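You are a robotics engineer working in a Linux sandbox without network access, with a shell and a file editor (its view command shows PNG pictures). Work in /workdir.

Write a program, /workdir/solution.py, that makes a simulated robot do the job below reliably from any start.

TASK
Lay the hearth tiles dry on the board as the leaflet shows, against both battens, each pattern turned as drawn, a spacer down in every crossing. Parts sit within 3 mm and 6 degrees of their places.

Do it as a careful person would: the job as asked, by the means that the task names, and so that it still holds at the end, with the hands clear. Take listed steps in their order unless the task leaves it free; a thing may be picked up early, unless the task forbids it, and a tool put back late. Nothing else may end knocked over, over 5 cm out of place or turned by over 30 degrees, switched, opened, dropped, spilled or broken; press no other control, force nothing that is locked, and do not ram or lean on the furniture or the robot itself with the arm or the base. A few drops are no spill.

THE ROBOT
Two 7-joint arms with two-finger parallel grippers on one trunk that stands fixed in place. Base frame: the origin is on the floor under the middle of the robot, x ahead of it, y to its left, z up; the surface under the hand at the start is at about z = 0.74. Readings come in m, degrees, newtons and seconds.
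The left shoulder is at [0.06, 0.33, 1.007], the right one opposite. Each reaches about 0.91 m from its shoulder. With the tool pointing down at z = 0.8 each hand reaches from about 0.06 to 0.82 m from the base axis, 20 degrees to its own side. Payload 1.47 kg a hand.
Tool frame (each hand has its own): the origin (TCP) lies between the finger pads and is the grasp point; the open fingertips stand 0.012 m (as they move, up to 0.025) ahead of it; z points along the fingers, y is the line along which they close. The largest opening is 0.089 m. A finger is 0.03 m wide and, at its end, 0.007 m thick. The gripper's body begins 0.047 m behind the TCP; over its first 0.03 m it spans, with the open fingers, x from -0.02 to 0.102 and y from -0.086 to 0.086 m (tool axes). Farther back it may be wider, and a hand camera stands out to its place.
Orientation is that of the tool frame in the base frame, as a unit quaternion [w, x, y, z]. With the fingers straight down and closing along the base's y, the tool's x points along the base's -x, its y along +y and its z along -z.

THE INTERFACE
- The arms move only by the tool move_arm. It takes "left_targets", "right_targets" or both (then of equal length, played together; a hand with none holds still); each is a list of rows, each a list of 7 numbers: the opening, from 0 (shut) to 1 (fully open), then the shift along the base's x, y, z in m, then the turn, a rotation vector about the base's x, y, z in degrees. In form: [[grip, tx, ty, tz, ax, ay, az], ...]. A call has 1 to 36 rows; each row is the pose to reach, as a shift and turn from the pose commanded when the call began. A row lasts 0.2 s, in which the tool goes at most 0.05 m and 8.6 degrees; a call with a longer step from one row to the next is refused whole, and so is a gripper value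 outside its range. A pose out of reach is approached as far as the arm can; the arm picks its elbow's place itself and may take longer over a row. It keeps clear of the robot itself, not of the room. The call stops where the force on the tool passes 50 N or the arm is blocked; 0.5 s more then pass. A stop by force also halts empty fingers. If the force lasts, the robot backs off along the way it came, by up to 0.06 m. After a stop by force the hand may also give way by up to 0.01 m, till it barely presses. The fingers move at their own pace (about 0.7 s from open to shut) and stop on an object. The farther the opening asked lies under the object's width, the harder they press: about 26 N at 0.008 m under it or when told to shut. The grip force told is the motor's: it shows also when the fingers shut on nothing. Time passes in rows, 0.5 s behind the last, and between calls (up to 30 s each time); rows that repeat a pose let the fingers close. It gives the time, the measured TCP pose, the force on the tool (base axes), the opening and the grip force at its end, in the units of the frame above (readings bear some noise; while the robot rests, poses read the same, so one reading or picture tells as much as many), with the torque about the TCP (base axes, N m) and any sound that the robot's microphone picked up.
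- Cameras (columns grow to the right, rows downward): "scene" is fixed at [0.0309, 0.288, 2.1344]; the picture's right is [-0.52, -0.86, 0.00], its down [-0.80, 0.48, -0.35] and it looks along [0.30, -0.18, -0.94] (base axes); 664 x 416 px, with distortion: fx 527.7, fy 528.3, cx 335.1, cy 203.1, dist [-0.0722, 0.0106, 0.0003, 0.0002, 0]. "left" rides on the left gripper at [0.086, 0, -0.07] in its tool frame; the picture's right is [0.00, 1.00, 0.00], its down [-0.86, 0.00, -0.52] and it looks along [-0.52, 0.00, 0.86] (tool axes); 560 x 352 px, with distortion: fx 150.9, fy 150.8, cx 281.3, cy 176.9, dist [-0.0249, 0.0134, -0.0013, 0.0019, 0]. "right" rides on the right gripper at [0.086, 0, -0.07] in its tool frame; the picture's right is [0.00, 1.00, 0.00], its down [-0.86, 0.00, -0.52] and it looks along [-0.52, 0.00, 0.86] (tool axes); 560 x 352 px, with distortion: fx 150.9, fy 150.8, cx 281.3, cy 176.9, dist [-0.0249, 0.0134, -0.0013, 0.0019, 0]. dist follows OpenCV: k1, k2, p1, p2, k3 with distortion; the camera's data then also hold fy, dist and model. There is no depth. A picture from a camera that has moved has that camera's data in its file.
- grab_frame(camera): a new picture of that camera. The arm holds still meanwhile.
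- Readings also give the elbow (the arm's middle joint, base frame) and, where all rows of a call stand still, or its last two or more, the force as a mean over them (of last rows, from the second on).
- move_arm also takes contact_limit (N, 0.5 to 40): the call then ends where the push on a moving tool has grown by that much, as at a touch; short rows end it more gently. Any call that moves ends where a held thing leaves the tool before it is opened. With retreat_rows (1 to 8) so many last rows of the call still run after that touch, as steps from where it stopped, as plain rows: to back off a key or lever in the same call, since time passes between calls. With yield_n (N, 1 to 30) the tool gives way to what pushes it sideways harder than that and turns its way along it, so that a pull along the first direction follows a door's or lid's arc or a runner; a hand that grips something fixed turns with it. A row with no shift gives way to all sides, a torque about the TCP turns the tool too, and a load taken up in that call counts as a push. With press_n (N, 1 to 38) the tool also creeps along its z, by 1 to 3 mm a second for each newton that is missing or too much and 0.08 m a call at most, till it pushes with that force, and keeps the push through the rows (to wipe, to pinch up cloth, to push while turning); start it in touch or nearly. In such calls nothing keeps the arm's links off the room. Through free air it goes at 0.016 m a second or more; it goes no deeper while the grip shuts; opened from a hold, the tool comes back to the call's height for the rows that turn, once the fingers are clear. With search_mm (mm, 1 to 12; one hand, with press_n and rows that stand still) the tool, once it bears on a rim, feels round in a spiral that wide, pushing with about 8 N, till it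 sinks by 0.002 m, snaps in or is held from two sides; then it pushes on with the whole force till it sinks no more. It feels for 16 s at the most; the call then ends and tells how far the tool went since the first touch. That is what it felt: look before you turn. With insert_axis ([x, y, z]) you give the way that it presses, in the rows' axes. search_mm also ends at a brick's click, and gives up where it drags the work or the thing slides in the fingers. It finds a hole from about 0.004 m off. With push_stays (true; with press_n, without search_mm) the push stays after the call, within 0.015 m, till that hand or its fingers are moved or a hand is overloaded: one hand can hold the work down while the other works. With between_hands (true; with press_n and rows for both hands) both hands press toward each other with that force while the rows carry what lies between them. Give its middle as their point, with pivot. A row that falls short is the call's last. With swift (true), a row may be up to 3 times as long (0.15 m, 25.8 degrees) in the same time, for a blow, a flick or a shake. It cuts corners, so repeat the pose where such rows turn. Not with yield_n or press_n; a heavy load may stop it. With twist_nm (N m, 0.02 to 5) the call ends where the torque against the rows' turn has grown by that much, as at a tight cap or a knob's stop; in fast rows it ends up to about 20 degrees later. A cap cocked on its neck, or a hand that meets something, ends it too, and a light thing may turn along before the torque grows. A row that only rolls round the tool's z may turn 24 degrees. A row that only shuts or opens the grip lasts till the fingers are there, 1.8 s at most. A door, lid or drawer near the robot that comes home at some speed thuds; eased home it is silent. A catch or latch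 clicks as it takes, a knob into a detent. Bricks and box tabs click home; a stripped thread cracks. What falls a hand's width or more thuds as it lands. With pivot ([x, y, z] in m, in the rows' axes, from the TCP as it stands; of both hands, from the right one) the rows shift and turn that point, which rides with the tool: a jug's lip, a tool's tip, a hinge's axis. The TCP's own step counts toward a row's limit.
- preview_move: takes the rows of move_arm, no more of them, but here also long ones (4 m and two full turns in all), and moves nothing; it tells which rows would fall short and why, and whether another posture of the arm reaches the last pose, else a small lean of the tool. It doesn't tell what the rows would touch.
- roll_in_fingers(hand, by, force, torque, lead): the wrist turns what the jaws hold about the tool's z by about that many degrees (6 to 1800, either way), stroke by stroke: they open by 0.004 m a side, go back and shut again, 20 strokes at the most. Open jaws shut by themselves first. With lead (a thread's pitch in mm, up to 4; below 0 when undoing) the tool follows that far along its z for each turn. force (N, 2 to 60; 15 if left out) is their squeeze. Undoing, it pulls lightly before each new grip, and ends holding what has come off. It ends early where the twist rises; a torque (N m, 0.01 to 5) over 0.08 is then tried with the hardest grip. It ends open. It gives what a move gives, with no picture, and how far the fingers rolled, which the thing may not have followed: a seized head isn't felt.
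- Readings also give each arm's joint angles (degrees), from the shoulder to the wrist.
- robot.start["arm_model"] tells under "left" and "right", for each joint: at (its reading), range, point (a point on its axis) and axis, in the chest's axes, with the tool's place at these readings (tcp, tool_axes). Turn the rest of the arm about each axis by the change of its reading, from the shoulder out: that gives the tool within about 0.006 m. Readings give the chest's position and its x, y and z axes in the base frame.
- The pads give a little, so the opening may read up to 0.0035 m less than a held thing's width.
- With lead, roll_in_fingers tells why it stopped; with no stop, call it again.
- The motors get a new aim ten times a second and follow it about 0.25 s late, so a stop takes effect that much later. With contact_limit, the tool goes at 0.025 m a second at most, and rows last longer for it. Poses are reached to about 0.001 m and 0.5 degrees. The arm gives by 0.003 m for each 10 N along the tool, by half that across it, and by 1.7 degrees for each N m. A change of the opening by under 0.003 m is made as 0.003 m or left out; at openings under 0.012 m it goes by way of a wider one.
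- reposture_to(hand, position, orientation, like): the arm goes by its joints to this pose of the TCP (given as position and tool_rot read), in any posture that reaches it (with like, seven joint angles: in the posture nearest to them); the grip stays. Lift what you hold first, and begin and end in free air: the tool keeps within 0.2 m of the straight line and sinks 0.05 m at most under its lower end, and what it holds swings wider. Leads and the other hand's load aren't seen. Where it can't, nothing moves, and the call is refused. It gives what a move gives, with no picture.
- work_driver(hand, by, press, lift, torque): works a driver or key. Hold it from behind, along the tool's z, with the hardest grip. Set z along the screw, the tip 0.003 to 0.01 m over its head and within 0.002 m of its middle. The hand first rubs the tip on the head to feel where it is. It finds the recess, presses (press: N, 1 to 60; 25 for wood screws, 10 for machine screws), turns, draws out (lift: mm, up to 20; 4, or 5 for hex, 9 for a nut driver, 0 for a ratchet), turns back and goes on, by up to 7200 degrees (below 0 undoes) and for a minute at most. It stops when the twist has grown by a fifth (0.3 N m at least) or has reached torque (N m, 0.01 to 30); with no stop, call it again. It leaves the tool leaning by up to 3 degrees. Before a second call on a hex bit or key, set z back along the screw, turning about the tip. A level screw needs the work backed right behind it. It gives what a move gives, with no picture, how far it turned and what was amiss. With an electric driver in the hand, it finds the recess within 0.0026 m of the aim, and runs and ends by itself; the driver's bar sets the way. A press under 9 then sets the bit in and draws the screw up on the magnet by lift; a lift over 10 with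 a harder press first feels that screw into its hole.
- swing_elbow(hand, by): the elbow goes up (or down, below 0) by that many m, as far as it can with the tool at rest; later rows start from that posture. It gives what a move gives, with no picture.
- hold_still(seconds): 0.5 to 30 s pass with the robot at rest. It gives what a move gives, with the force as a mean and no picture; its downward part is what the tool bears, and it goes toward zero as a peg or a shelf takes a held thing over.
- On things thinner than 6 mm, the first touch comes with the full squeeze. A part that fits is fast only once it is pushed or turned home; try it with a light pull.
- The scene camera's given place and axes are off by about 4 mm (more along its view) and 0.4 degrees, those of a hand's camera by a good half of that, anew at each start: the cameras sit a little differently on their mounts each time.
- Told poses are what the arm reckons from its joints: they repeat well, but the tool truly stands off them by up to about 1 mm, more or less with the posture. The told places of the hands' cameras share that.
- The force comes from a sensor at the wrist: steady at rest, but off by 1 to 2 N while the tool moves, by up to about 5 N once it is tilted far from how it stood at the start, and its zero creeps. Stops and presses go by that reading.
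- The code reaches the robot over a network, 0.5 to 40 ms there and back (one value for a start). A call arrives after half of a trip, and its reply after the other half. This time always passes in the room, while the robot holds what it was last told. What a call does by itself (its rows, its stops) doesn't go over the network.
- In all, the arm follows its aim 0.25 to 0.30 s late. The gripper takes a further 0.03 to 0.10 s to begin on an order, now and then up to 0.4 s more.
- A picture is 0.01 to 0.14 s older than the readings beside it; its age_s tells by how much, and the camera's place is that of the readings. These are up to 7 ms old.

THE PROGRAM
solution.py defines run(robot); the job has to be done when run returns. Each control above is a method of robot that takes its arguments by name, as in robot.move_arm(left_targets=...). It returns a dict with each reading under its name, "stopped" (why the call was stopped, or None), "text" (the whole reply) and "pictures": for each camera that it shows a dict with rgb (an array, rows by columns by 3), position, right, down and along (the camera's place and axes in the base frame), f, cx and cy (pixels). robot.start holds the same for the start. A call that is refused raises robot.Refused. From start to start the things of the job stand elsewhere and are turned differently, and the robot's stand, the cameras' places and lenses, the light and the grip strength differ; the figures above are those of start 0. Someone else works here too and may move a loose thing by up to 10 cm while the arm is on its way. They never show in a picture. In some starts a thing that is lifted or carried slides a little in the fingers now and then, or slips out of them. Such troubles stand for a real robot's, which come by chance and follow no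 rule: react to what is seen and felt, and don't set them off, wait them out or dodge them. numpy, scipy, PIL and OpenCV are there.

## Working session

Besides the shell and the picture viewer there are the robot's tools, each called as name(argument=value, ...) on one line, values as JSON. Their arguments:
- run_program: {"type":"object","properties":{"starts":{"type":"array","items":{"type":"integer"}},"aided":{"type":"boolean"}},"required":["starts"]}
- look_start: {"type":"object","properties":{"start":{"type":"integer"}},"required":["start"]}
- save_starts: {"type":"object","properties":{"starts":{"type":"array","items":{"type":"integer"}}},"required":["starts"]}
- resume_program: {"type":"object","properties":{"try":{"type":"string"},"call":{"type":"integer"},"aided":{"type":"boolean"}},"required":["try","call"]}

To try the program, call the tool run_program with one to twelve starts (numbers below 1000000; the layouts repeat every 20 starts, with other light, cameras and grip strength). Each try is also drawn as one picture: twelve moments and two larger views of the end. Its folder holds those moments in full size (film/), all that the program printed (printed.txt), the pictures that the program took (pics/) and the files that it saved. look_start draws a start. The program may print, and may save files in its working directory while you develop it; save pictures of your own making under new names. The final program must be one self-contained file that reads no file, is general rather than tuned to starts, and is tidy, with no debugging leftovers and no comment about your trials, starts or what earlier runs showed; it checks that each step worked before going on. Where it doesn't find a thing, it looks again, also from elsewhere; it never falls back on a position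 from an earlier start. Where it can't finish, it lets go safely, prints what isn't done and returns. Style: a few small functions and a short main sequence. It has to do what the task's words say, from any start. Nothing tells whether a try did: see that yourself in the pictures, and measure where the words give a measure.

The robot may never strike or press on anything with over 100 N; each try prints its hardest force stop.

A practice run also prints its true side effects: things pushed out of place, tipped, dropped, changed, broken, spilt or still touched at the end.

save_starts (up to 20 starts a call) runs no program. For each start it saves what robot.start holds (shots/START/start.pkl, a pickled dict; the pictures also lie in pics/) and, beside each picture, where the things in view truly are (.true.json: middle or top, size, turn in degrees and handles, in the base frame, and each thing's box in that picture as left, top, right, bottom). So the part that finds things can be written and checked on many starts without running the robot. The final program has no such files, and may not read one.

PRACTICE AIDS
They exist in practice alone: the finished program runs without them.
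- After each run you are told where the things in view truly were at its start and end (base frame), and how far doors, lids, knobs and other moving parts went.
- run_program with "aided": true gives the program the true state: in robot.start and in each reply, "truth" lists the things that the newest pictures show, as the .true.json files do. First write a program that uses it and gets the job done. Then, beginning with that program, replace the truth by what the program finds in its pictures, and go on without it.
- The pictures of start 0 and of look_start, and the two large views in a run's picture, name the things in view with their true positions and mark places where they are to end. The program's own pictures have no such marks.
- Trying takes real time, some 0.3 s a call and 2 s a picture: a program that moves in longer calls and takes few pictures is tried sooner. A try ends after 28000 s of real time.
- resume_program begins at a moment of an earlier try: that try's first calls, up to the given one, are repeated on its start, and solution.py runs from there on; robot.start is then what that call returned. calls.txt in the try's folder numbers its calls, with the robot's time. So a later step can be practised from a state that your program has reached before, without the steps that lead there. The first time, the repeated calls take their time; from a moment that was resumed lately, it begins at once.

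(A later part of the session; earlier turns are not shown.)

```bash
cd /workdir && cat src/c_hand.py src/d_job.py
```

```text
# ---------------------------------------------------------------- hands
# A stance is the TCP's (x, y, z, yaw, lean, roll). At yaw 0 the camera is on the robot's side of
# the fingers, which close along y; a lean swings the fingertips away from the camera.

CAMERA = np.array([86.0, 0.0, -70.0])
HULL = np.array([(x, y, z) for xs, half, z in (((-15, 15), 45, 25), ((-20, 102), 86, -47), ((-45, 120), 86, -130))
                 for x in np.linspace(*xs, 3) for y in (-half, 0, half)])
PAD, KNUCKLE = 6.45, 13.0  # a finger's thickness at its tip, and from 8 mm above that
CRUISE = 820.0


def tool_axes(stance):
    (c, s), (u, v), (p, q) = map(heading, stance[3:])
    return np.array([[-c * u, -s, c * v], [-s * u, c, s * v], [-v, 0, -u]]) @ [[1, 0, 0], [0, p, -q], [0, q, p]]


def stance_of(position, axes):
    angles = np.arctan2(-axes[1, 0], -axes[0, 0]), np.arcsin(-axes[2, 0]), np.arctan2(-axes[2, 1], -axes[2, 2])
    return np.r_[position, np.degrees(angles)]


def tip_length(opening):
    return np.interp(opening, (0, 12, 52, 62, 89), (25, 25.5, 23.3, 21.2, 13))


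def tips_at(xy, z, yaw, lean, opening):
    """The stance that has the fingertips at xy and their lowest corner at height z."""
    ahead, down = heading(lean)[::-1] * tip_length(opening)
    corner = 12 * abs(np.sin(np.radians(lean)))
    return np.r_[xy - ahead * heading(yaw), z + down + corner, yaw, lean, 0]


def raised(stance, by):
    return stance + (0, 0, by, 0, 0, 0)


def finger_prints(stance, opening):
    """Points on the fingertips, and on the knuckles above them."""
    tip, gap = tip_length(opening), opening / 2
    return np.array([(x, y * side, z) for x in np.linspace(-15, 15, 5) for side in (-1, 1) for y, z in (
        (gap, tip), (gap + PAD, tip), (gap + KNUCKLE, tip - 8))]) @ tool_axes(stance).T + stance[:3]


class Hand:
    def __init__(self, robot, name):
        self.robot, self.name, self.side = robot, name, 1 if name == 'left' else -1
        self.shoulder = np.array([60.0, 330.0 * self.side, 1007.0])
        self.home = np.array([330.0, 420.0 * self.side, 990.0, 60.0 * self.side, 0.0, 0.0])
        self.mount, self.rise, self.asked, self.stopped = np.zeros(6), 0.0, 89.0, None
        self.board = self.evidence = None
        self.read(robot.start, 1)

    def read(self, reply, trust):
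        """Take in a reply, and draw the aim that share of the way toward the measured pose."""
        w, x, y, z = reply[self.name + '_tool_rot']
        turn = Rotation.from_quat([x, y, z, w])
        self.position = 1000 * np.array(reply[self.name + '_position']) - (0, 0, self.rise)
        self.opening = 1000 * reply[self.name + '_opening']
        self.joints = reply[self.name + '_joint angles']
        if trust == 1:
            self.aim, self.turn = self.position, turn
        self.aim = self.aim + trust * (self.position - self.aim)
        self.turn = Rotation.from_rotvec(trust * (turn * self.turn.inv()).as_rotvec()) * self.turn

    @property
    def stance(self):
        return stance_of(self.aim, self.turn.as_matrix())

    @property
    def holds(self):
        return self.opening > self.asked + 4

    @property
    def wound_up(self):
        """Whether the shoulder's joints have wandered toward their limits."""
        return max(abs(self.joints[0]), abs(self.joints[2])) > 125

    def fingertips(self):
        return self.position + tip_length(self.opening) * self.turn.as_matrix()[:, 2]

    def call(self, control, **arguments):
        try:
            return getattr(self.robot, control)(**arguments)
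        except self.robot.Refused as refusal:
            raise Trouble(f'the robot refused a call ({refusal})') from refusal

    def bearing(self, point):
        return np.degrees(np.arctan2(point[1] - self.shoulder[1], point[0] - self.shoulder[0]))

    def wrist(self, stance):
        """The wrist's angle; it cannot pass through 0."""
        return self.side * (stance[3] - self.bearing(stance)) % 360

    def strain(self, stance):
        """A cost that grows toward the limits of the arm."""
        hub = stance[:3] - 247 * tool_axes(stance)[:, 2] - self.shoulder
        far, near = np.linalg.norm(hub), np.linalg.norm(hub[:2])
        return (np.interp(far, (650, 705, 720), (0, 3, 100)) + np.interp(near, (130, 160, 260), (100, 4, 0))
                + np.interp(abs(self.wrist(stance) - 180), (150, 163, 170), (0, 1, 100))
                + np.hypot(*stance[4:]) / 5 + max(0, -self.side * stance[1] - 30) / 40)

    def path(self, stances, step):
        """Stances at most a row apart that lead through these."""
        rows = [self.stance]
        for goal in stances:
            last, goal = rows[-1], np.array(goal, float)
            goal[3] = (last[3] + self.side * (self.wrist(goal) - self.wrist(last))
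                       + self.bearing(goal) - self.bearing(last))
            count = max(np.linalg.norm((goal - last)[:3]) / step, abs(goal - last)[3:].sum() / 8.3)
            rows += [*np.linspace(last, goal, int(count) + 2)[1:], goal]
        return rows[1:]

    def run_rows(self, rows, **options):
        """Play one call's stances; False if the hand did not get to the last."""
        turns = Rotation.from_matrix([tool_axes(row) for row in rows]) * self.turn.inv()
        targets = np.c_[np.full(len(rows), self.asked / 89), (np.array(rows)[:, :3] - self.aim) / 1000,
                        turns.as_rotvec(degrees=True)]
        reply = self.call('move_arm', **{self.name + '_targets': targets.tolist()}, **options)
        self.aim, self.turn = rows[-1][:3], turns[-1] * self.turn
        pressed = np.linalg.norm(reply[self.name + '_contact_force']) > 10
        self.stopped = bool(reply['stopped'] or pressed)
        self.read(reply, 0 if pressed else 0.3)
        arrived = not self.stopped and np.linalg.norm(self.position - rows[-1][:3]) < 3
        if reply['stopped'] or not (arrived or pressed):
            self.read(reply, 1)
        if pressed: log('  PRESSED', reply[self.name + '_contact_force'], reply['stopped'], self.position)
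        return arrived

    def feel(self, *stances, step=40, opening=None, **options):
        """Move through these stances, catching up once if the arm lags; False if it was stopped."""
        if opening is not None:
            self.asked = opening
        rows = self.path(stances, step)
        while rows:
            count = 36 if np.ptp([row[3] for row in [self.stance] + rows[:36]]) < 160 else 20
            batch, rows = rows[:count], rows[count:]
            if not self.run_rows(batch, **options):
                if not self.stopped: log('  SHORT', self.name, self.position - batch[-1][:3], self.joints)
                if self.stopped or not self.run_rows(self.path(batch[-1:], step)[:20], **options):
                    return False
        return True

    def move(self, *stances, **options):
        if not self.feel(*stances, **options):
            raise Trouble(f'the {self.name} hand did not get through')

    def touch(self, stance, margin):
        """Feel down to a stance and that margin beyond; gives how far above it the hand was stopped."""
        free = self.feel(raised(stance, -margin), step=0.9, contact_limit=3)
        return -np.inf if free else self.position[2] - stance[2]

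    def set_fingers(self, opening):
        self.asked = min(opening, 89)
        reply = self.call('move_arm', **{self.name + '_targets': [[self.asked / 89] + [0] * 6] * 3})
        self.read(reply, 0)

    def unfold(self):
        """Take up the posture that leaves the wrist its whole range, if the arm can."""
        x, y, z, w = Rotation.from_matrix(tool_axes(self.home)).as_quat()
        with suppress(Trouble):
            self.read(self.call('reposture_to', hand=self.name, position=(self.home[:3] / 1000).tolist(),
                                orientation=[w, x, y, z], like=[30, -20, -20, 125, -10, 75, -115]), 1)

    def view(self):
        return View(self.call('grab_frame', camera=self.name)['pictures'][self.name], self.mount, self.rise)


# ---------------------------------------------------------------- the work place

LEANS = (0, 6, -6, 12, -12, 20, -20)
FIELD = (180, -560), (900, 620)
# Each as the wrist's turn, the tile's place beside and ahead of the camera, and the camera's height.
GAUGE_VIEWS = [(45, 0, 0, 1000), (45, 70, 0, 890), (90, -70, 45, 890), (135, 0, 0, 890), (180, 70, 45, 890),
               (180, 0, 0, 1000), (225, -70, 0, 890), (270, 0, 55, 890), (315, 0, 0, 890)]


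def part_matches(plan, kind, yaws, leeway):
    shape = KINDS[kind]
    return plan.matches(lambda points: draw_part(kind, points),
                        np.hypot(*shape.half) + 8, yaws, shape.shade, shape.worst + leeway)


def find_parts(plan, kinds, step, leeway=0.0):
    """The parts of these kinds that a plan shows, the surest first."""
    found = [(misfit, Part(kind, pose)) for kind in kinds for misfit, pose in part_matches(
        plan, kind, np.arange(0, KINDS[kind].symmetry, step / 2 if kind == 'strip' else step), leeway)]
    parts = []
    for _, part in sorted(found, key=lambda match: match[0]):
        if all(outside(KINDS[other.kind].half, to_local(other.pose, part.pose[:2])) > 8 for other in parts):
            parts.append(part)
    return parts


def large(mask, width):
    """What is left of a mask where it is at least that many cells wide."""
    return cv2.morphologyEx(mask.astype('u1'), cv2.MORPH_OPEN, np.ones((width, width), 'u1')) > 0


class Site:
    """The two hands, and what is known of the table. Laid parts have their pose in the board's frame."""

    def __init__(self, robot):
        self.hands = [Hand(robot, 'right'), Hand(robot, 'left')]
        self.hand = self.hands[0]
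        self.room = self.taken = self.landed = self.lost = None
        self.loose, self.laid, self.vacant, self.failed, self.blanks = [], [], [], [], []

    @property
    def board(self):
        """The board's pose as the hand at work has it; the two arms reckon a little differently."""
        return self.hand.board

    # ---- getting about

    def headroom(self, stance):
        """How far the gripper keeps from the things that stand up or lean back, like the leaflet."""
        if self.room is None:
            return 100.0
        points = stance[:3] + HULL @ tool_axes(stance).T
        points[:, 0] -= 0.45 * (points[:, 2] - TABLE)
        return ndimage.map_coordinates(self.room, ((points[:, :2] - FIELD[0]) / 2).T, order=0, mode='nearest').min()

    def parts(self):
        """All known parts, in the base frame."""
        return self.loose + [part._replace(pose=compose(self.board, part.pose)) for part in self.laid]

    def forget(self, part):
        """Strike the loose part that lies at this one's place off the list."""
        self.loose = [other for other in self.loose if np.linalg.norm(middle_of(other) - middle_of(part)) > 8]

    def letdowns(self, part):
        """How often a part that was seen at this place turned out not to be there."""
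        return sum(np.linalg.norm(part.pose[:2] - spot) < 12 for spot in self.blanks)

    def clearance(self, points, but=None):
        """How far points keep from the table, the board and all parts but one; height counts threefold."""
        blocks = [(compose(self.board, np.array(pose)), half, top) for pose, half, top in BOARD_BLOCKS]
        blocks.append((self.board, (2000, 2000), TABLE))
        blocks += [(part.pose, KINDS[part.kind].half, part.base + KINDS[part.kind].height)
                   for part in self.parts() if part is not but]
        return min(np.maximum(outside(half, to_local(pose, points[:, :2])), 3 * (points[:, 2] - top)).min()
                   for pose, half, top in blocks)

    def cost(self, hand, stance):
        setbacks = sum(name == hand.name and np.linalg.norm(old[:3] - stance[:3]) < 40
                       and abs(wrap(old[3] - stance[3])) < 40 for name, old in self.failed)
        return hand.strain(stance) + np.interp(self.headroom(stance), (0, 8, 35), (30, 5, 0)) + 6 * setbacks

    def travel(self, hand, goal, opening=None, height=CRUISE, step=40):
        """Rise, cross at that height, drawing back from tall things as needed, and come down to goal."""
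        if hand is not self.hand:
            self.travel(self.hand, self.hand.home)
            self.hand = hand
        start = hand.stance
        ends = [raised(end, max(0, height - end[2])) for end in (start, goal)]

        def route(back):
            lane = max(start[0], goal[0]) - back
            way = [ends[0], *(np.r_[min(end[0], lane), end[1:]] for end in ends), ends[1], goal]
            return [b for a, b in zip([start] + way, way) if abs(b - a).max() > 0.01] or [goal]

        def worst(back):
            return max(self.cost(hand, row) for row in hand.path(route(back), 40)) + back / 60

        way = route(min(range(0, 200, 40), key=worst))
        if start[2] < height - 1 and opening not in (None, hand.asked):
            hand.move(way.pop(0))
        hand.move(*way or [goal], opening=opening, step=step)

    def look(self, hand, point, yaw, height=890, lead=0, opening=None, aside=0):
        """A view from over point, at about that yaw, with the point lead toward the fingers."""
        if hand.wound_up and not hand.holds:
            log('  UNFOLD', hand.name, hand.joints)
            self.travel(hand, hand.home)
            hand.unfold()
        stances = [np.r_[point + turned((CAMERA[0] - lead, aside), yaw + by), height + CAMERA[2], yaw + by, 0, 0]
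                   for by in range(-180, 180, 15)]
        self.travel(hand, min(stances, key=lambda s: self.cost(hand, s) + abs(s[3] - yaw) / 45), opening)
        return hand.view()

    # ---- the board

    def board_edges(self, view):
        """The rows of the board's outline that show in a view, of the sides that show fairly well."""
        rows = BOARD_OUTLINE
        share = (SLAB + 11 - rows[:, 2:3]) / (view.eye[2] - rows[:, 2:3])
        over = rows[:, :2] + share * (to_local(self.board, view.eye[:2]) - rows[:, :2])
        shown = view.pixels(at_height(to_world(self.board, rows[:, :2]), rows[:, 2]))[1]
        for part in filter(None, self.laid + [self.landed]):
            shown &= outside(KINDS[part.kind].half, to_local(part.pose, over)) > 7
        return rows[shown & ((rows[:, 3:] @ rows[shown, 3:].T > 0.5).sum(1) >= 6)]

    def find_board(self, views):
        """Find the board anywhere at first, later within a push of where it was."""
        plan = Plan(views, *FIELD, SLAB, 4)
        plan.tones = board_marks(plan.tones)
        known = self.board is not None
        yaws = self.board[2] + np.arange(-30, 31, 3) if known else np.arange(0, 360, 3)
        fits = []
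        for misfit, middle in plan.matches(draw_board, 190, yaws, 1, 0.45):
            if len(fits) < 4 and not (known and np.linalg.norm(to_local(self.board, middle[:2]) - BOARD_MIDDLE) > 150):
                view = min(views, key=lambda view: np.linalg.norm(view.eye[:2] - middle[:2]))
                board, agreed = fit(view, BOARD_OUTLINE, compose(middle, np.r_[-BOARD_MIDDLE, 0]), 6, 2.5)
                fits.append((misfit + (1 - agreed) / 2, board))
        log('  find_board', [round(float(f[0]), 2) for f in fits])
        doubt, board = min(fits, key=lambda found: found[0], default=(1, None))
        if doubt > 0.55:
            raise Trouble('the board is not to be seen')
        for hand in self.hands:
            hand.board, hand.evidence = board, np.eye(3)

    def look_for_board(self, hand):
        middle = to_world(self.board, BOARD_MIDDLE)
        self.find_board([self.look(hand, middle + (0, y * hand.side), 90 * hand.side, 990) for y in (-80, 60)])

    def board_in(self, view):
        """The board's pose in a close view; None if it is not about where it was."""
        rows = self.board_edges(view)
        if len(rows):
            board, agreed = fit(view, rows, self.board, 2, 0.6)
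            if agreed < 0.8 or abs(relative(self.board, board)).max() > 1.5: log('  board', self.hand.name, relative(self.board, board), agreed, len(rows))
            if agreed > 0.65 and slab_shows(view, rows, board):
                return board
        log('  BOARD not seen', len(rows))
        return None

    def look_at_work(self, hand, point, yaw, lead=0, opening=None, height=890):
        """A view from over a point of the board, which also keeps the board's pose up to date."""
        for _ in range(2):
            view = self.look(hand, to_world(self.board, point), yaw, height, lead, opening)
            board = self.board_in(view)
            if board is not None:
                rows = self.board_edges(view)
                distances = np.linalg.norm(at_height(to_world(board, rows[:, :2]), SLAB) - view.eye, axis=1)
                arms = lever(rows) * (200 / distances[:, None]) ** 2
                hand.evidence = 0.6 * hand.evidence + arms.T @ arms + np.eye(3)
                change = np.linalg.solve(hand.evidence, arms.T @ arms @ relative(hand.board, board))
                hand.board = compose(hand.board, change)
                return view
            self.look_for_board(hand)
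        raise Trouble('the board is not to be made out')

    def gauge_height(self, hand):
        """Find by touch how far the hand's told height is off."""
        self.look_for_board(hand)
        middle = to_world(self.board, BOARD_MIDDLE)
        bearing = hand.bearing(middle)
        spot = tips_at(middle - 45 * heading(bearing), SLAB, bearing + 90 * hand.side, 0, 0)
        self.travel(hand, raised(spot, 12), 0)
        rise = hand.touch(spot, 6)
        if abs(rise) > 4:
            raise Trouble('the board is not to be felt')
        hand.rise, hand.aim = hand.rise + rise, hand.aim - (0, 0, rise)

    def gauge_camera(self, hand):
        """Find the camera's mount from views all round a rosette tile."""
        spot = min((part.pose[:2] for part in self.loose if part.kind == 'blue'), default=None,
                   key=lambda spot: np.linalg.norm(spot - hand.shoulder[:2]))
        if spot is None:
            raise Trouble('no rosette tile is to be seen')
        views, poses = [], []
        for turn, aside, lead, height in GAUGE_VIEWS:
            views.append(self.look(hand, spot, hand.bearing(spot) + turn * hand.side, height, lead, aside=aside))
            found = find_parts(Plan(views[-1:], spot - 60, spot + 60, TABLE + 11, 1.5), ['blue'], 7.5, 0.15)
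            if not found:
                raise Trouble('the rosette tile is gone')
            poses.append(found[0].pose)
            record(self, views[-1], 'gauge', 'blue', poses[-1], None)
        mount, agreed = calibrate(views, poses)
        log('gauge', hand.name, hand.rise, mount, agreed)
        if agreed < 0.5:
            raise Trouble('the views of the rosette tile disagree')
        hand.mount = mount

    # ---- the table

    def survey(self):
        """Sweep the table with both hands for the board, the loose parts and what stands tall."""
        xs = [490] if self.board is None else to_world(self.board, BOARD_MIDDLE)[0] + np.array([-140, 30])
        spots = [(x, y) for y, order in ((330, 1), (70, -1)) for x in xs[::order]]
        views = [self.look(hand, np.array([x, y * hand.side]), 90 * hand.side, 1030)
                 for hand in sorted(self.hands, key=lambda hand: hand is not self.hand) for x, y in spots]
        self.find_board(views)
        plan = Plan(views, *FIELD, TABLE + 11)
        wood = large(plan.seen & (np.linalg.norm(plan.tones[..., :2], axis=-1) < 0.13), 15)
        middle, size, yaw = cv2.minAreaRect(plan.xy[wood].astype('f4'))
        free = outside(np.array(size) / 2, to_local(np.r_[middle, yaw], plan.xy)) < -4
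        free &= outside(BOARD_HALF, to_local(self.board, plan.xy) - BOARD_MIDDLE) > 4
        blobs = ndimage.label(large(free & (plan.tones[..., 1] < -0.1), 5))[0]
        tall = np.maximum.accumulate((blobs > 0) & (np.bincount(blobs.ravel())[blobs] * plan.step ** 2 > 6500))
        self.room = ndimage.distance_transform_edt(~tall) * plan.step
        free &= plan.seen & ~tall
        parts = [part for part in find_parts(plan, KINDS, 10, 0.25)
                 if free[tuple(np.round((part.pose[:2] - FIELD[0]) / plan.step).astype(int))]]
        parts.sort(key=self.letdowns)
        missing = Counter(kind for kind, _ in leaflet()) - Counter(part.kind for part in self.laid)
        self.loose = [part for kind in missing for part in [p for p in parts if p.kind == kind][:missing[kind]]]
        debug_survey(self, plan, tall)


def measure(view, kind, pose, base, shift, turn):
    """The exact pose of a part that stands on base near that pose, and the support for it."""
    top = base + KINDS[kind].height
    half, foot = KNOB if kind == 'spacer' else KINDS[kind].half, top if kind in ('spacer', 'strip') else base
    for reach in ((shift, turn), (1.5, 2)):
        pose, agreed = fit(view, box_outline(half, pose, foot, top, view.eye), pose, *reach)
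    return pose, agreed
```

```bash
cd /workdir && cat src/e_steps.py
```

```text
def locate(site, view, part):
    """A part on the board as a view shows it, if it lies near its pose and is turned much like it."""
    world, shape = compose(site.board, part.pose), KINDS[part.kind]
    if part.kind == 'strip':
        pose, agreed = measure(view, 'strip', world, SLAB, (15, 6), 8)
        found = [pose] if agreed > 0.55 else []
        MISFIT[0] = agreed
    else:
        plan = Plan([view], world[:2] - 62, world[:2] + 62, part.base + shape.height, 0.6)
        joints = [side for side in range(0, 360, 90) if part.kind != 'spacer' and site.clearance(
            at_height(to_world(world, [heading(side) * 43]), SLAB + 3)) < 4]
        matches = detail_matches(plan, part.kind, world[2] + np.arange(-12, 12.1, 1.2), joints=joints)
        found = [pose for _, pose in matches if np.linalg.norm(pose[:2] - world[:2]) < 20]
        MISFIT[0] = matches[0][0] if matches else 1
    return part._replace(pose=relative(site.board, found[0])) if found else None


def inspect(site, hand, part, yaw):
    """Look closely at a part on the table; gives it as it lies now."""
    kind, shape = part.kind, KINDS[part.kind]
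    for _ in range(3):
        view = site.look(hand, part.pose[:2], yaw, lead=max(0, shape.half[0] - 26), opening=grip_width(kind) + 10)
        plan = Plan([view], part.pose[:2] - 150, part.pose[:2] + 150, TABLE + shape.height, 1.5)
        seen = min((other for other in find_parts(plan, [kind], 7.5)
                    if outside(BOARD_HALF, to_local(site.board, other.pose[:2]) - BOARD_MIDDLE) > 0),
                   default=None, key=lambda other: np.linalg.norm(other.pose[:2] - part.pose[:2]))
        site.forget(part)
        if seen is None:
            break
        pose, agreed = measure(view, kind, seen.pose, TABLE, 4, 8)
        record(site, view, 'inspect', kind, pose, pose)
        moved, part = np.linalg.norm(pose[:2] - part.pose[:2]), Part(kind, pose)
        if moved > 6 or agreed < 0.6: log('  inspect', kind, pose, moved, agreed)
        site.forget(part)
        site.loose.append(part)
        if moved < (4 if kind == 'spacer' else 12) and agreed > 0.5:
            return part
    site.blanks.append(part.pose[:2])
    site.lost = seen and part
    raise Trouble(f'no {kind} part lies where one was seen')


def find_lost(site):
    """Look from three sides for the part that has strayed; gives it as it has come to lie."""
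    hand, kind, spot = site.hand, site.lost.kind, site.lost.pose[:2]
    site.loose = [part for part in site.loose if part is not site.lost]
    known = [part for part in site.parts() if part.kind == kind]
    aside, height = (110, 895) if kind == 'spacer' else (70, 930)
    yaw = hand.stance[3]
    for _ in range(3):
        views = [site.look(hand, spot, yaw, height, 25, 70, side * aside) for side in (-1, 1, 0)]
        for view in views: record(site, view, 'stray', kind, spot, None)
        lies = spacer_lies(views, spot, known) if kind == 'spacer' else face_lies(views, kind, spot)
        log('  lies', [(round(float(m), 2), p.pose.round(0).tolist(), round(float(p.base)), np.round(p.tilt).tolist()) for m, p in lies[:3]], true_near(spot))
        misfit, part = cheapest([(1, None)] + [
            (misfit + 0.07 * site.letdowns(part), part) for misfit, part in lies
            if all(np.linalg.norm(middle_of(part) - middle_of(other)) > 8 for other in known)])
        if misfit > KINDS[kind].stray:
            yaw = hand.stance[3] + 70 * np.sign(180 - hand.wrist(hand.stance)) * hand.side
        elif np.linalg.norm(part.pose[:2] - spot) > 35:
            spot = part.pose[:2]
        else:
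            level = np.hypot(*part.tilt) < 90 / KINDS[kind].half[0]
            site.lost = part._replace(tilt=(0.0, 0.0)) if level else part
            site.loose.append(site.lost)
            return site.lost
    site.lost = None
    raise Trouble(f'the {kind} part is not to be seen where it was')


# ---------------------------------------------------------------- taking and putting down

Grip = namedtuple('Grip', 'kind quarter lean lands')


def grip_width(kind):
    return 2 * (KNOB if kind == 'spacer' else KINDS[kind].half)[1]


def grip_stance(grip, part, lift=0):
    """The stance for a grip on a part, or that much off it square to the part's face."""
    depth = 15.5 if grip.kind == 'spacer' else 3.5
    level = tips_at(np.zeros(2), depth + lift, part.pose[2] + grip.quarter, grip.lean, grip_width(grip.kind))
    turn = tilting(part.tilt)
    return stance_of(turn @ level[:3] + (*part.pose[:2], part.base), turn @ tool_axes(level))


def put_stance(site, grip):
    return grip_stance(grip, Part(grip.kind, compose(site.board, grip.lands), SEAT if grip.kind == 'spacer' else SLAB))


def landing(kind, place, quarter):
    """Where a part is put down: short of its place, with room for the finger on the inner side."""
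    if kind == 'spacer':
        return place
    closing = abs(heading(place[2] + quarter + 90)) > 0.5
    return place + np.r_[np.where(closing, 16, 8) * (1, -1), 0]


def finger_room(site, take, part):
    return site.clearance(finger_prints(take, grip_width(part.kind) + 10), part)


def take_cost(site, hand, take, part):
    return site.cost(hand, take) + np.interp(finger_room(site, take, part), (-5, 1, 4, 10), (40, 10, 2, 0))


def grips(site, hand, part, place):
    """(cost, grip) for each way of moving a part to a place."""
    kind = part.kind
    for quarter in range(0, 360, 180 if kind == 'strip' else 90):
        for lean in LEANS:
            take = grip_stance(Grip(kind, quarter, lean, None), part)
            cost = take_cost(site, hand, take, part)
            for twist in range(0, 360, KINDS[kind].symmetry):
                grip = Grip(kind, quarter, lean, landing(kind, place + (0, 0, twist), quarter))
                put = put_stance(site, grip)
                effort = np.linalg.norm(put[:2] - take[:2]) / 100 + abs(hand.wrist(put) - hand.wrist(take)) / 180
                yield cost + site.cost(hand, put) + effort, grip


def cheapest(ways):
    return min(ways, key=lambda way: way[0])


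def grasp(site, hand, part, take, above):
    """Come down from above and close the fingers on a part."""
    width, site.lost = grip_width(part.kind), part
    site.travel(hand, above, width + 10)
    if not hand.feel(take, step=3, contact_limit=5) and hand.position[2] > take[2] + 2.5:
        site.failed.append((hand.name, take))
        raise Trouble(f'the fingers met something beside the {part.kind} part')
    hand.set_fingers(max(0, width - 10))
    if abs(hand.opening - width) > 2.5:
        log('  grip', hand.opening)
        site.blanks.append(part.pose[:2])
        hand.set_fingers(hand.opening + 10 if hand.holds else width + 10)
        raise Trouble(f'the {part.kind} part is not in the grip')
    site.forget(part)
    site.taken = take
    if part.base == TABLE:
        site.vacant.append(part.pose[:2])


def drag(site, hand, part, shift):
    """Slide a part with the shut fingertips pressed on its middle."""
    def cost(spot):
        room = site.clearance(finger_prints(raised(spot, 2), 0), part)
        return site.cost(hand, spot) + 4 * max(0, 5 - room) + abs(wrap(spot[3] - hand.stance[3])) / 180

    top = middle_of(part) + (0, 0, KINDS[part.kind].height / 2)
    spot = min((tips_at(top[:2], top[2], hand.stance[3] + by, lean, 0) for by in range(0, 360, 30) for lean in LEANS), key=cost)
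    site.travel(hand, raised(spot, 25), 0)
    if not -8 < hand.touch(spot, 8) < 15:
        raise Trouble(f'the {part.kind} part is not to be felt')
    start = raised(hand.stance, -1.5)
    end = start + np.r_[shift * (1 + 0.4 / np.linalg.norm(shift)), 0, 0, 0, 0]
    hand.move(start, step=3)
    hand.feel(end, end, step=3, contact_limit=12)
    hand.move(raised(hand.stance, 12), step=6)
    log('  DRAG', hand.name, part.kind, shift, hand.stance[:2] - end[:2])


def make_room(site, hand, part, takes):
    """Slide a hemmed-in part to where the fingers get at it in one of these stances."""
    shape = KINDS[part.kind]
    rim = on_part(part, mesh(*(np.linspace(-half, half, 9) for half in shape.half)).reshape(-1, 2), shape.height / 2)
    prints = [finger_prints(take, grip_width(part.kind) + 10) for take in takes]

    def merit(shift):
        way = np.concatenate([rim + share * shift for share in np.linspace(0.2, 1, 5)])
        room = min(8, max(site.clearance(points + shift, part) for points in prints))
        return room + 10 * min(0, site.clearance(way, part) - 1) - np.linalg.norm(shift) / 15

    shift = max((length * np.r_[heading(way), 0] for way in range(0, 360, 15) for length in (8, 16, 26, 40)), key=merit)
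    site.lost = part
    drag(site, hand, part, shift[:2])
    site.forget(part)
    site.lost = part._replace(pose=part.pose + shift)


def stand_up(site, part):
    """Take a fallen spacer by its knob, from the side if need be, and stand it on a free spot of the table."""
    def put_cost(put):
        hull = at_height((put[:3] + HULL @ tool_axes(put).T)[:, :2], TABLE + 15)
        hull[:9, 2] = TABLE + 4
        crowding = max(0, 10 - site.clearance(hull, part))
        return site.cost(hand, put) + crowding + hull[:, 0].mean() / 100 + np.linalg.norm(put[:2] - take[:2]) / 100

    takes = [(raised(grip_stance(Grip('spacer', quarter, lean, None), part), 1.5), lean)
             for quarter in range(0, 360, 90) for lean in (20, 0, -20, -45, -70, -88)]
    _, hand, take, lean = cheapest((take_cost(site, hand, take, part), hand, take, lean) for hand in site.hands
                                   for take, lean in takes if tool_axes(take)[2, 2] < -0.7)
    put = min((tips_at(spot, TABLE + 15.5, yaw, max(lean, -70), 12)
               for spot in site.vacant for yaw in range(0, 360, 20)), key=put_cost)
    log('  STAND UP', hand.name, take, lean, finger_room(site, take, part), put, put_cost(put))
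    grasp(site, hand, part, take, raised(take, 30))
    site.travel(hand, raised(put, 20), step=20)
    height = hand.touch(put, 6)
    log('  stood', height, hand.opening, hand.joints)
    hand.set_fingers(34)
    site.taken, site.lost = None, Part('spacer', np.r_[hand.fingertips()[:2], 0])


def choose(site, kind, place):
    """The hand, part and grip for a place, after a close look: a part that has strayed, else the handiest."""
    parts = [find_lost(site)] if site.lost else [part for part in site.loose if part.kind == kind]
    if not parts:
        raise Trouble(f'no {kind} part is to be seen')
    cost, grip, hand, part = cheapest((*cheapest(grips(site, hand, part, place)), hand, part)
                                      for part in parts for hand in site.hands)
    if part.base < TABLE + 2.5 and not any(part.tilt):
        site.lost = None
        part = inspect(site, hand, part, part.pose[2] + grip.quarter)
        cost, grip = cheapest(grips(site, hand, part, place))
    log('  choice', hand.name, cost, grip_stance(grip, part), finger_room(site, grip_stance(grip, part), part))
    return hand, part, grip


def pick(site, kind, place):
    """Pick up a part for a place, first standing it up or making room if need be; gives the grip on it."""
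    for attempt in range(4):
        hand, part, grip = choose(site, kind, place)
        take = grip_stance(grip, part)
        if kind == 'spacer' and any(part.tilt):
            stand_up(site, part)
        elif kind != 'spacer' and finger_room(site, take, part) < -1 and attempt < 2:
            make_room(site, hand, part, [grip_stance(Grip(kind, quarter, 0, None), part)
                                         for quarter in ((0,) if kind == 'strip' else (0, 90))])
        elif max(hand.strain(take), hand.strain(put_stance(site, grip))) > 60:
            raise Trouble(f'the {kind} part is out of reach')
        else:
            grasp(site, hand, part, take, grip_stance(grip, part, 32))
            if any(part.tilt):
                hand.feel(raised(take, 16), grip_stance(grip, part._replace(tilt=(0, 0)), 22), step=10)
            return grip
    raise Trouble(f'the {kind} part does not stay upright')


def carry(site, grip, goal):
    """Take the part in the hand to goal, just clear of all that stands on the table and the board."""
    tallest = SEAT + 26 if any(part.kind == 'spacer' for part in site.laid) else TABLE + 26
    site.travel(site.hand, goal, height=grip_stance(grip, Part(grip.kind, np.zeros(3), tallest + 8))[2], step=20)
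    if not site.hand.holds:
        raise Trouble(f'the {grip.kind} part slipped from the fingers')


def set_down(site, grip):
    """Carry the part in the hand to where it is to land, and let go of it there."""
    hand = site.hand
    carry(site, grip, raised(put_stance(site, grip), 20))
    view = hand.view()
    record(site, view, 'held', grip.kind, grip.lands, grip.lands)
    if site.board_in(view) is None:
        site.look_at_work(hand, grip.lands[:2], hand.stance[3])
        carry(site, grip, raised(put_stance(site, grip), 20))
    put = put_stance(site, grip)
    hand.feel(raised(put, 12), step=4, contact_limit=3)
    height = hand.touch(put, 5)
    if abs(height - 1) > 1.2: log('  down', height, hand.opening)
    if not (hand.holds and -5 < height < 10):
        raise Trouble(f'the {grip.kind} part did not come down on the board')
    hand.set_fingers(grip_width(grip.kind) + 6)
    site.landed, site.taken, site.lost = Part(grip.kind, grip.lands, SLAB), None, None


def free_hand(site):
    """After trouble, return what the hand holds to where it was, or note where it let a part slip."""
    hand = site.hand
    if site.taken is not None:
        if hand.holds:
            site.travel(hand, raised(site.taken, 25), step=20)
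            hand.touch(site.taken, 5)
            hand.set_fingers(grip_width(site.lost.kind) + 10)
        site.taken, site.lost = None, Part(site.lost.kind, np.r_[hand.fingertips()[:2], 0])


# ---------------------------------------------------------------- laying

INWARD = np.array([[-1.0, 0.0], [0.0, 1.0]])
PECKS = sorted(((x, y) for x in (0, 0.8, -0.8, 1.6, -1.6, 2.4, -2.4) for y in (0, 0.7, -0.7, 1.4, -1.4)),
               key=lambda shift: np.hypot(shift[0], 1.3 * shift[1]))[:25]


def push_stance(site, part, place, axis, short, flip, lean):
    """The stance in which the shut fingers' back has a part that far short of its place along an axis."""
    half, height = KINDS[part.kind][:2]
    point = part.pose[:2] - INWARD[1 - axis] * max(0, 21 - half[1 - axis])
    point[axis] = place[axis]
    point -= INWARD[axis] * (half[axis] + PAD + short)
    return tips_at(to_world(site.board, point), SLAB + height - 6, site.board[2] + 90 * (1 - axis) + flip, lean, 0)


def look_at_part(site, hand, part, yaw=None):
    """A part on the board as it lies now, None if it is not there; seen slantwise unless a yaw is given."""
    lead, height = max(0, KINDS[part.kind].half[0] - 26), 890
    if yaw is None:
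        yaw, lead, height = hand.stance[3] + wrap(site.board[2] + 45 - hand.stance[3], 90), lead + 15, 920
    view = site.look_at_work(hand, part.pose[:2], yaw, lead, 0, height)
    seen = locate(site, view, part)
    record(site, view, 'landed', part.kind, part.pose, None if seen is None else seen.pose)
    return seen


def see_landed(site, hand, yaw=None):
    """Bring the pose of the part that is being laid up to date."""
    part = site.landed
    site.landed = look_at_part(site, hand, part, yaw)
    if not site.landed:
        site.lost = part._replace(pose=compose(site.board, part.pose))
        raise Trouble(f'the {part.kind} part is not where it was put down')
    return site.landed


def push(site, place, axis):
    """Push the landed part to its place along one of the board's axes."""
    ways = [(hand, flip, lean) for hand in site.hands for flip in (0, 180) for lean in LEANS]
    hand, *way = min(ways, key=lambda way: 3 * (way[0] is not site.hand) + site.cost(
        way[0], push_stance(site, site.landed, place, axis, 0, *way[1:])))
    part = see_landed(site, hand, push_stance(site, site.landed, place, axis, 0, *way)[3])
    half, turn = KINDS[part.kind].half, wrap(part.pose[2] - place[2], KINDS[part.kind].symmetry)
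    short = INWARD[axis] @ (place - part.pose)[:2] + half[1 - axis] * abs(np.sin(np.radians(turn)))
    at_batten = abs(place[axis]) < half[axis] + 1
    start = push_stance(site, part, place, axis, max(short, 0) + 8, *way)
    site.travel(hand, raised(start, 18), 0)
    hand.move(start, step=3, contact_limit=5)
    free = hand.feel(push_stance(site, part, place, axis, -0.6 * at_batten, *way), step=1.5, contact_limit=4)
    hand.move(start, raised(start, 20))
    if not free or way[1] or abs(turn) > 3: log('  push', hand.name, axis, *way, 'from', short, turn, MISFIT[0], '' if free else 'STOPPED')
    part.pose[axis], part.pose[2] = place[axis], part.pose[2] - turn


def misplaced(part, place):
    """The shift that would bring a part to its place, and how far it is turned from it."""
    shift = (place - part.pose)[:2]
    if part.kind == 'strip':  # it butts against its neighbours, so it can only fall short
        shift = np.maximum(INWARD @ shift, 0) @ INWARD
    return shift, abs(wrap(part.pose[2] - place[2], KINDS[part.kind].symmetry))


def slide_on_board(site, part, shift):
    drag(site, site.hand, part._replace(pose=compose(site.board, part.pose)), turned(shift, site.board[2]))


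def lay_tile(site, kind, place):
    """Put a tile or strip down near its place and push it home, toward one batten, then the other."""
    if not site.landed:
        set_down(site, pick(site, kind, place))
    axes = (0, 1)
    for leeway in (1.4, 1.6, 2.0, 2.6):
        for axis in axes:
            push(site, place, axis)
        part = see_landed(site, site.hand)
        shift, turn = misplaced(part, place)
        log('  LAID', (place - part.pose)[:2], turn, MISFIT[0], true_error(site, kind, place))
        if turn < 3.5 and np.linalg.norm(shift) < leeway:
            site.laid.append(part._replace(pose=place))
            site.landed = None
            return
        axes = (0, 1) if turn >= 3.5 or kind == 'strip' else ()
        if not axes:
            slide_on_board(site, part, shift)
    raise Trouble(f'the {kind} part does not go home')


def find_crossing(site, hand, place, yaw):
    """The pose of the crossing of the joints at a spacer's place."""
    view = site.look_at_work(hand, place[:2], yaw, height=900)
    record(site, view, 'crossing', 'spacer', place, place)
    world = compose(site.board, place)
    plan = Plan([view], world[:2] - 36, world[:2] + 36, SLAB + 11, 0.3)
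    plan.tones = detail(plan.tones, plan.step)
    for misfit, crossing in plan.matches(lambda points: draw_crossing(points, plan.step), 30, world[2:], 3, 0.6):
        if np.linalg.norm(crossing[:2] - world[:2]) < 5:
            log('  crossing', turned((crossing - world)[:2], -site.board[2]), misfit)
            return crossing
    return None


def insert(site, grip):
    """Try the spacer in the hand at and around its crossing, and let go of it if it sinks in."""
    hand = site.hand
    carry(site, grip, raised(put_stance(site, grip), 35))
    crossing = find_crossing(site, hand, grip.lands, hand.stance[3])
    if crossing is None:
        return False
    seat = grip_stance(grip, Part('spacer', crossing, SEAT))
    carry(site, grip, raised(seat, 18))
    record(site, hand.view(), 'held', 'spacer', grip.lands, grip.lands)
    for shift in PECKS:
        put = seat + np.r_[turned(shift, seat[3]), 0, 0, 0, 0]
        hand.move(np.r_[hand.stance[:2], put[2] + 15, put[3:]], raised(put, 13), step=5)
        height = hand.touch(put, 3)
        if shift == (0, 0) or height < 8: log('  insert', PECKS.index(shift), shift, height)
        if not hand.holds or height < -3:
            raise Trouble('the spacer has slid in the fingers')
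        if height < 6:
            hand.set_fingers(22)
            site.taken, site.lost = None, None
            return True
    return False


def handiest(site, part):
    """The hand that gets at a laid part best."""
    spot = to_world(site.board, part.pose[:2])
    return min(site.hands, key=lambda hand: 2 * (hand is not site.hand) + site.cost(
        hand, tips_at(spot, SLAB + 11, 90 * hand.side, 0, 0)))


def open_crossing(site, place):
    """Slide back those of the four tiles at a crossing that reach into its joints."""
    for part in site.laid:
        away = np.sign((part.pose - place)[:2])
        seen = np.linalg.norm((part.pose - place)[:2]) < 45 and look_at_part(site, handiest(site, part), part)
        if seen:
            shift = away * np.maximum(0, away * (part.pose - seen.pose)[:2] + 0.3)
            log('  OPEN', part.kind, shift, true_error(site, part.kind, part.pose))
            if np.linalg.norm(shift) > 0.7:
                slide_on_board(site, seen, shift)


def set_spacer(site, kind, place):
    """Put a spacer into its crossing, see that it stands there, and feel that it is right down."""
    if not site.landed:
        if not insert(site, pick(site, kind, place)):
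            free_hand(site)
            open_crossing(site, place)
            raise Trouble('the spacer does not go into its crossing')
        site.landed = Part(kind, place, SEAT)
    hand = site.hand
    yaw = hand.stance[3]
    part = see_landed(site, hand, yaw)
    knob = min((tips_at(to_world(site.board, part.pose[:2]), SEAT + 26, yaw, lean, 0) for lean in LEANS),
               key=lambda knob: site.cost(hand, knob))
    site.travel(hand, raised(knob, 15), 0)
    height = hand.touch(knob, 4)
    log('  SEATED', *misplaced(part, place), MISFIT[0], height)
    site.landed = None
    if abs(height) > 2.5 or np.linalg.norm(misplaced(part, place)[0]) > 4:
        site.lost = part._replace(pose=compose(site.board, part.pose))
        raise Trouble('the spacer is not down in its crossing')
    site.laid.append(part._replace(pose=place))


def true_up(site, part):
    """Look at a laid part and slide it back if it has shifted; tells whether it lies as it should."""
    hand = handiest(site, part)
    for leeway in (1.9, 2.2, 2.8):
        seen = look_at_part(site, hand, part)
        if seen is None:
            seen = look_at_part(site, hand, part, site.board[2] + 90)
        if seen is None:
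            return False
        shift, turn = misplaced(seen, part.pose)
        log('  CHECK', part.kind, (part.pose - seen.pose)[:2], turn, MISFIT[0], true_error(site, part.kind, part.pose))
        if part.kind == 'spacer':
            return np.linalg.norm(shift) < 4
        if np.linalg.norm(shift) < leeway:
            return turn < 6
        slide_on_board(site, seen, shift)
    return False


# ---------------------------------------------------------------- the job

def leaflet():
    """The leaflet's parts with their places on the board, in its order."""
    pitch = 52 + JOINT
    rows = [[('corner', 0), ('red', 0), ('red', 0), ('corner', -90)],
            [('star', 0), ('blue', 0), ('blue', 180), ('star', 0)],
            [('corner', 90), ('red', 0), ('red', 0), ('corner', 180)]]
    for r, row in enumerate(rows):
        for c, (kind, yaw) in enumerate(row):
            yield kind, np.array([26 + pitch * c, -26 - pitch * r, yaw])
        for c in range(1, 4) if r else ():
            yield 'spacer', np.array([pitch * c - JOINT / 2, JOINT / 2 - pitch * r, 0])
    length, width = 2 * np.array(KINDS['strip'].half)
    for c in range(2):
        yield 'strip', np.array([length / 2 + (length + 1.5) * c, JOINT - 3 * pitch - width / 2 - 0.2, 0])


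def persist(step, tries, mend=lambda: None):
    """Do a step, and after trouble mend things and do it anew."""
    for tries_left in reversed(range(tries)):
        try:
            if tries_left < tries - 1:
                mend()
            return step()
        except Trouble as trouble:
            log('TROUBLE', trouble)
            if not tries_left:
                raise


def regroup(site):
    """Free the hand, and look over the table unless it is known about where the part is."""
    free_hand(site)
    if not site.lost and not site.landed:
        site.survey()


def get_ready(site):
    for hand in site.hands:
        hand.unfold()
    persist(site.survey, 3)
    for hand in site.hands[::-1]:
        persist(lambda: site.gauge_height(hand), 3)
        persist(lambda: site.gauge_camera(hand), 3, site.survey)
    persist(site.survey, 3)


def lay_all(site):
    for kind, place in list(leaflet())[len(site.laid):]:
        log(kind, place)
        step = set_spacer if kind == 'spacer' else lay_tile
        persist(lambda: step(site, kind, place), 10, lambda: regroup(site))


def check_all(site):
    for part in site.laid:
        if not persist(lambda: true_up(site, part), 3):
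            print(f'Not done: the {part.kind} part at {part.pose[:2].round()} on the board is out of true.')


def stand_down(site):
    free_hand(site)
    debug_end(site)
    site.travel(site.hand, site.hand.home, 89)


def run(robot):
    site = Site(robot)
    try:
        get_ready(site)
        lay_all(site)
        check_all(site)
    except Trouble as trouble:
        left = [kind for kind, _ in leaflet()][len(site.laid):]
        print(f'Stopped, as {trouble}. Not done: {", ".join(left + ["the last check"])}.')
    try:
        persist(lambda: stand_down(site), 3)
    except Trouble as trouble:
        print(f'The hands are not drawn back, as {trouble}.')
```

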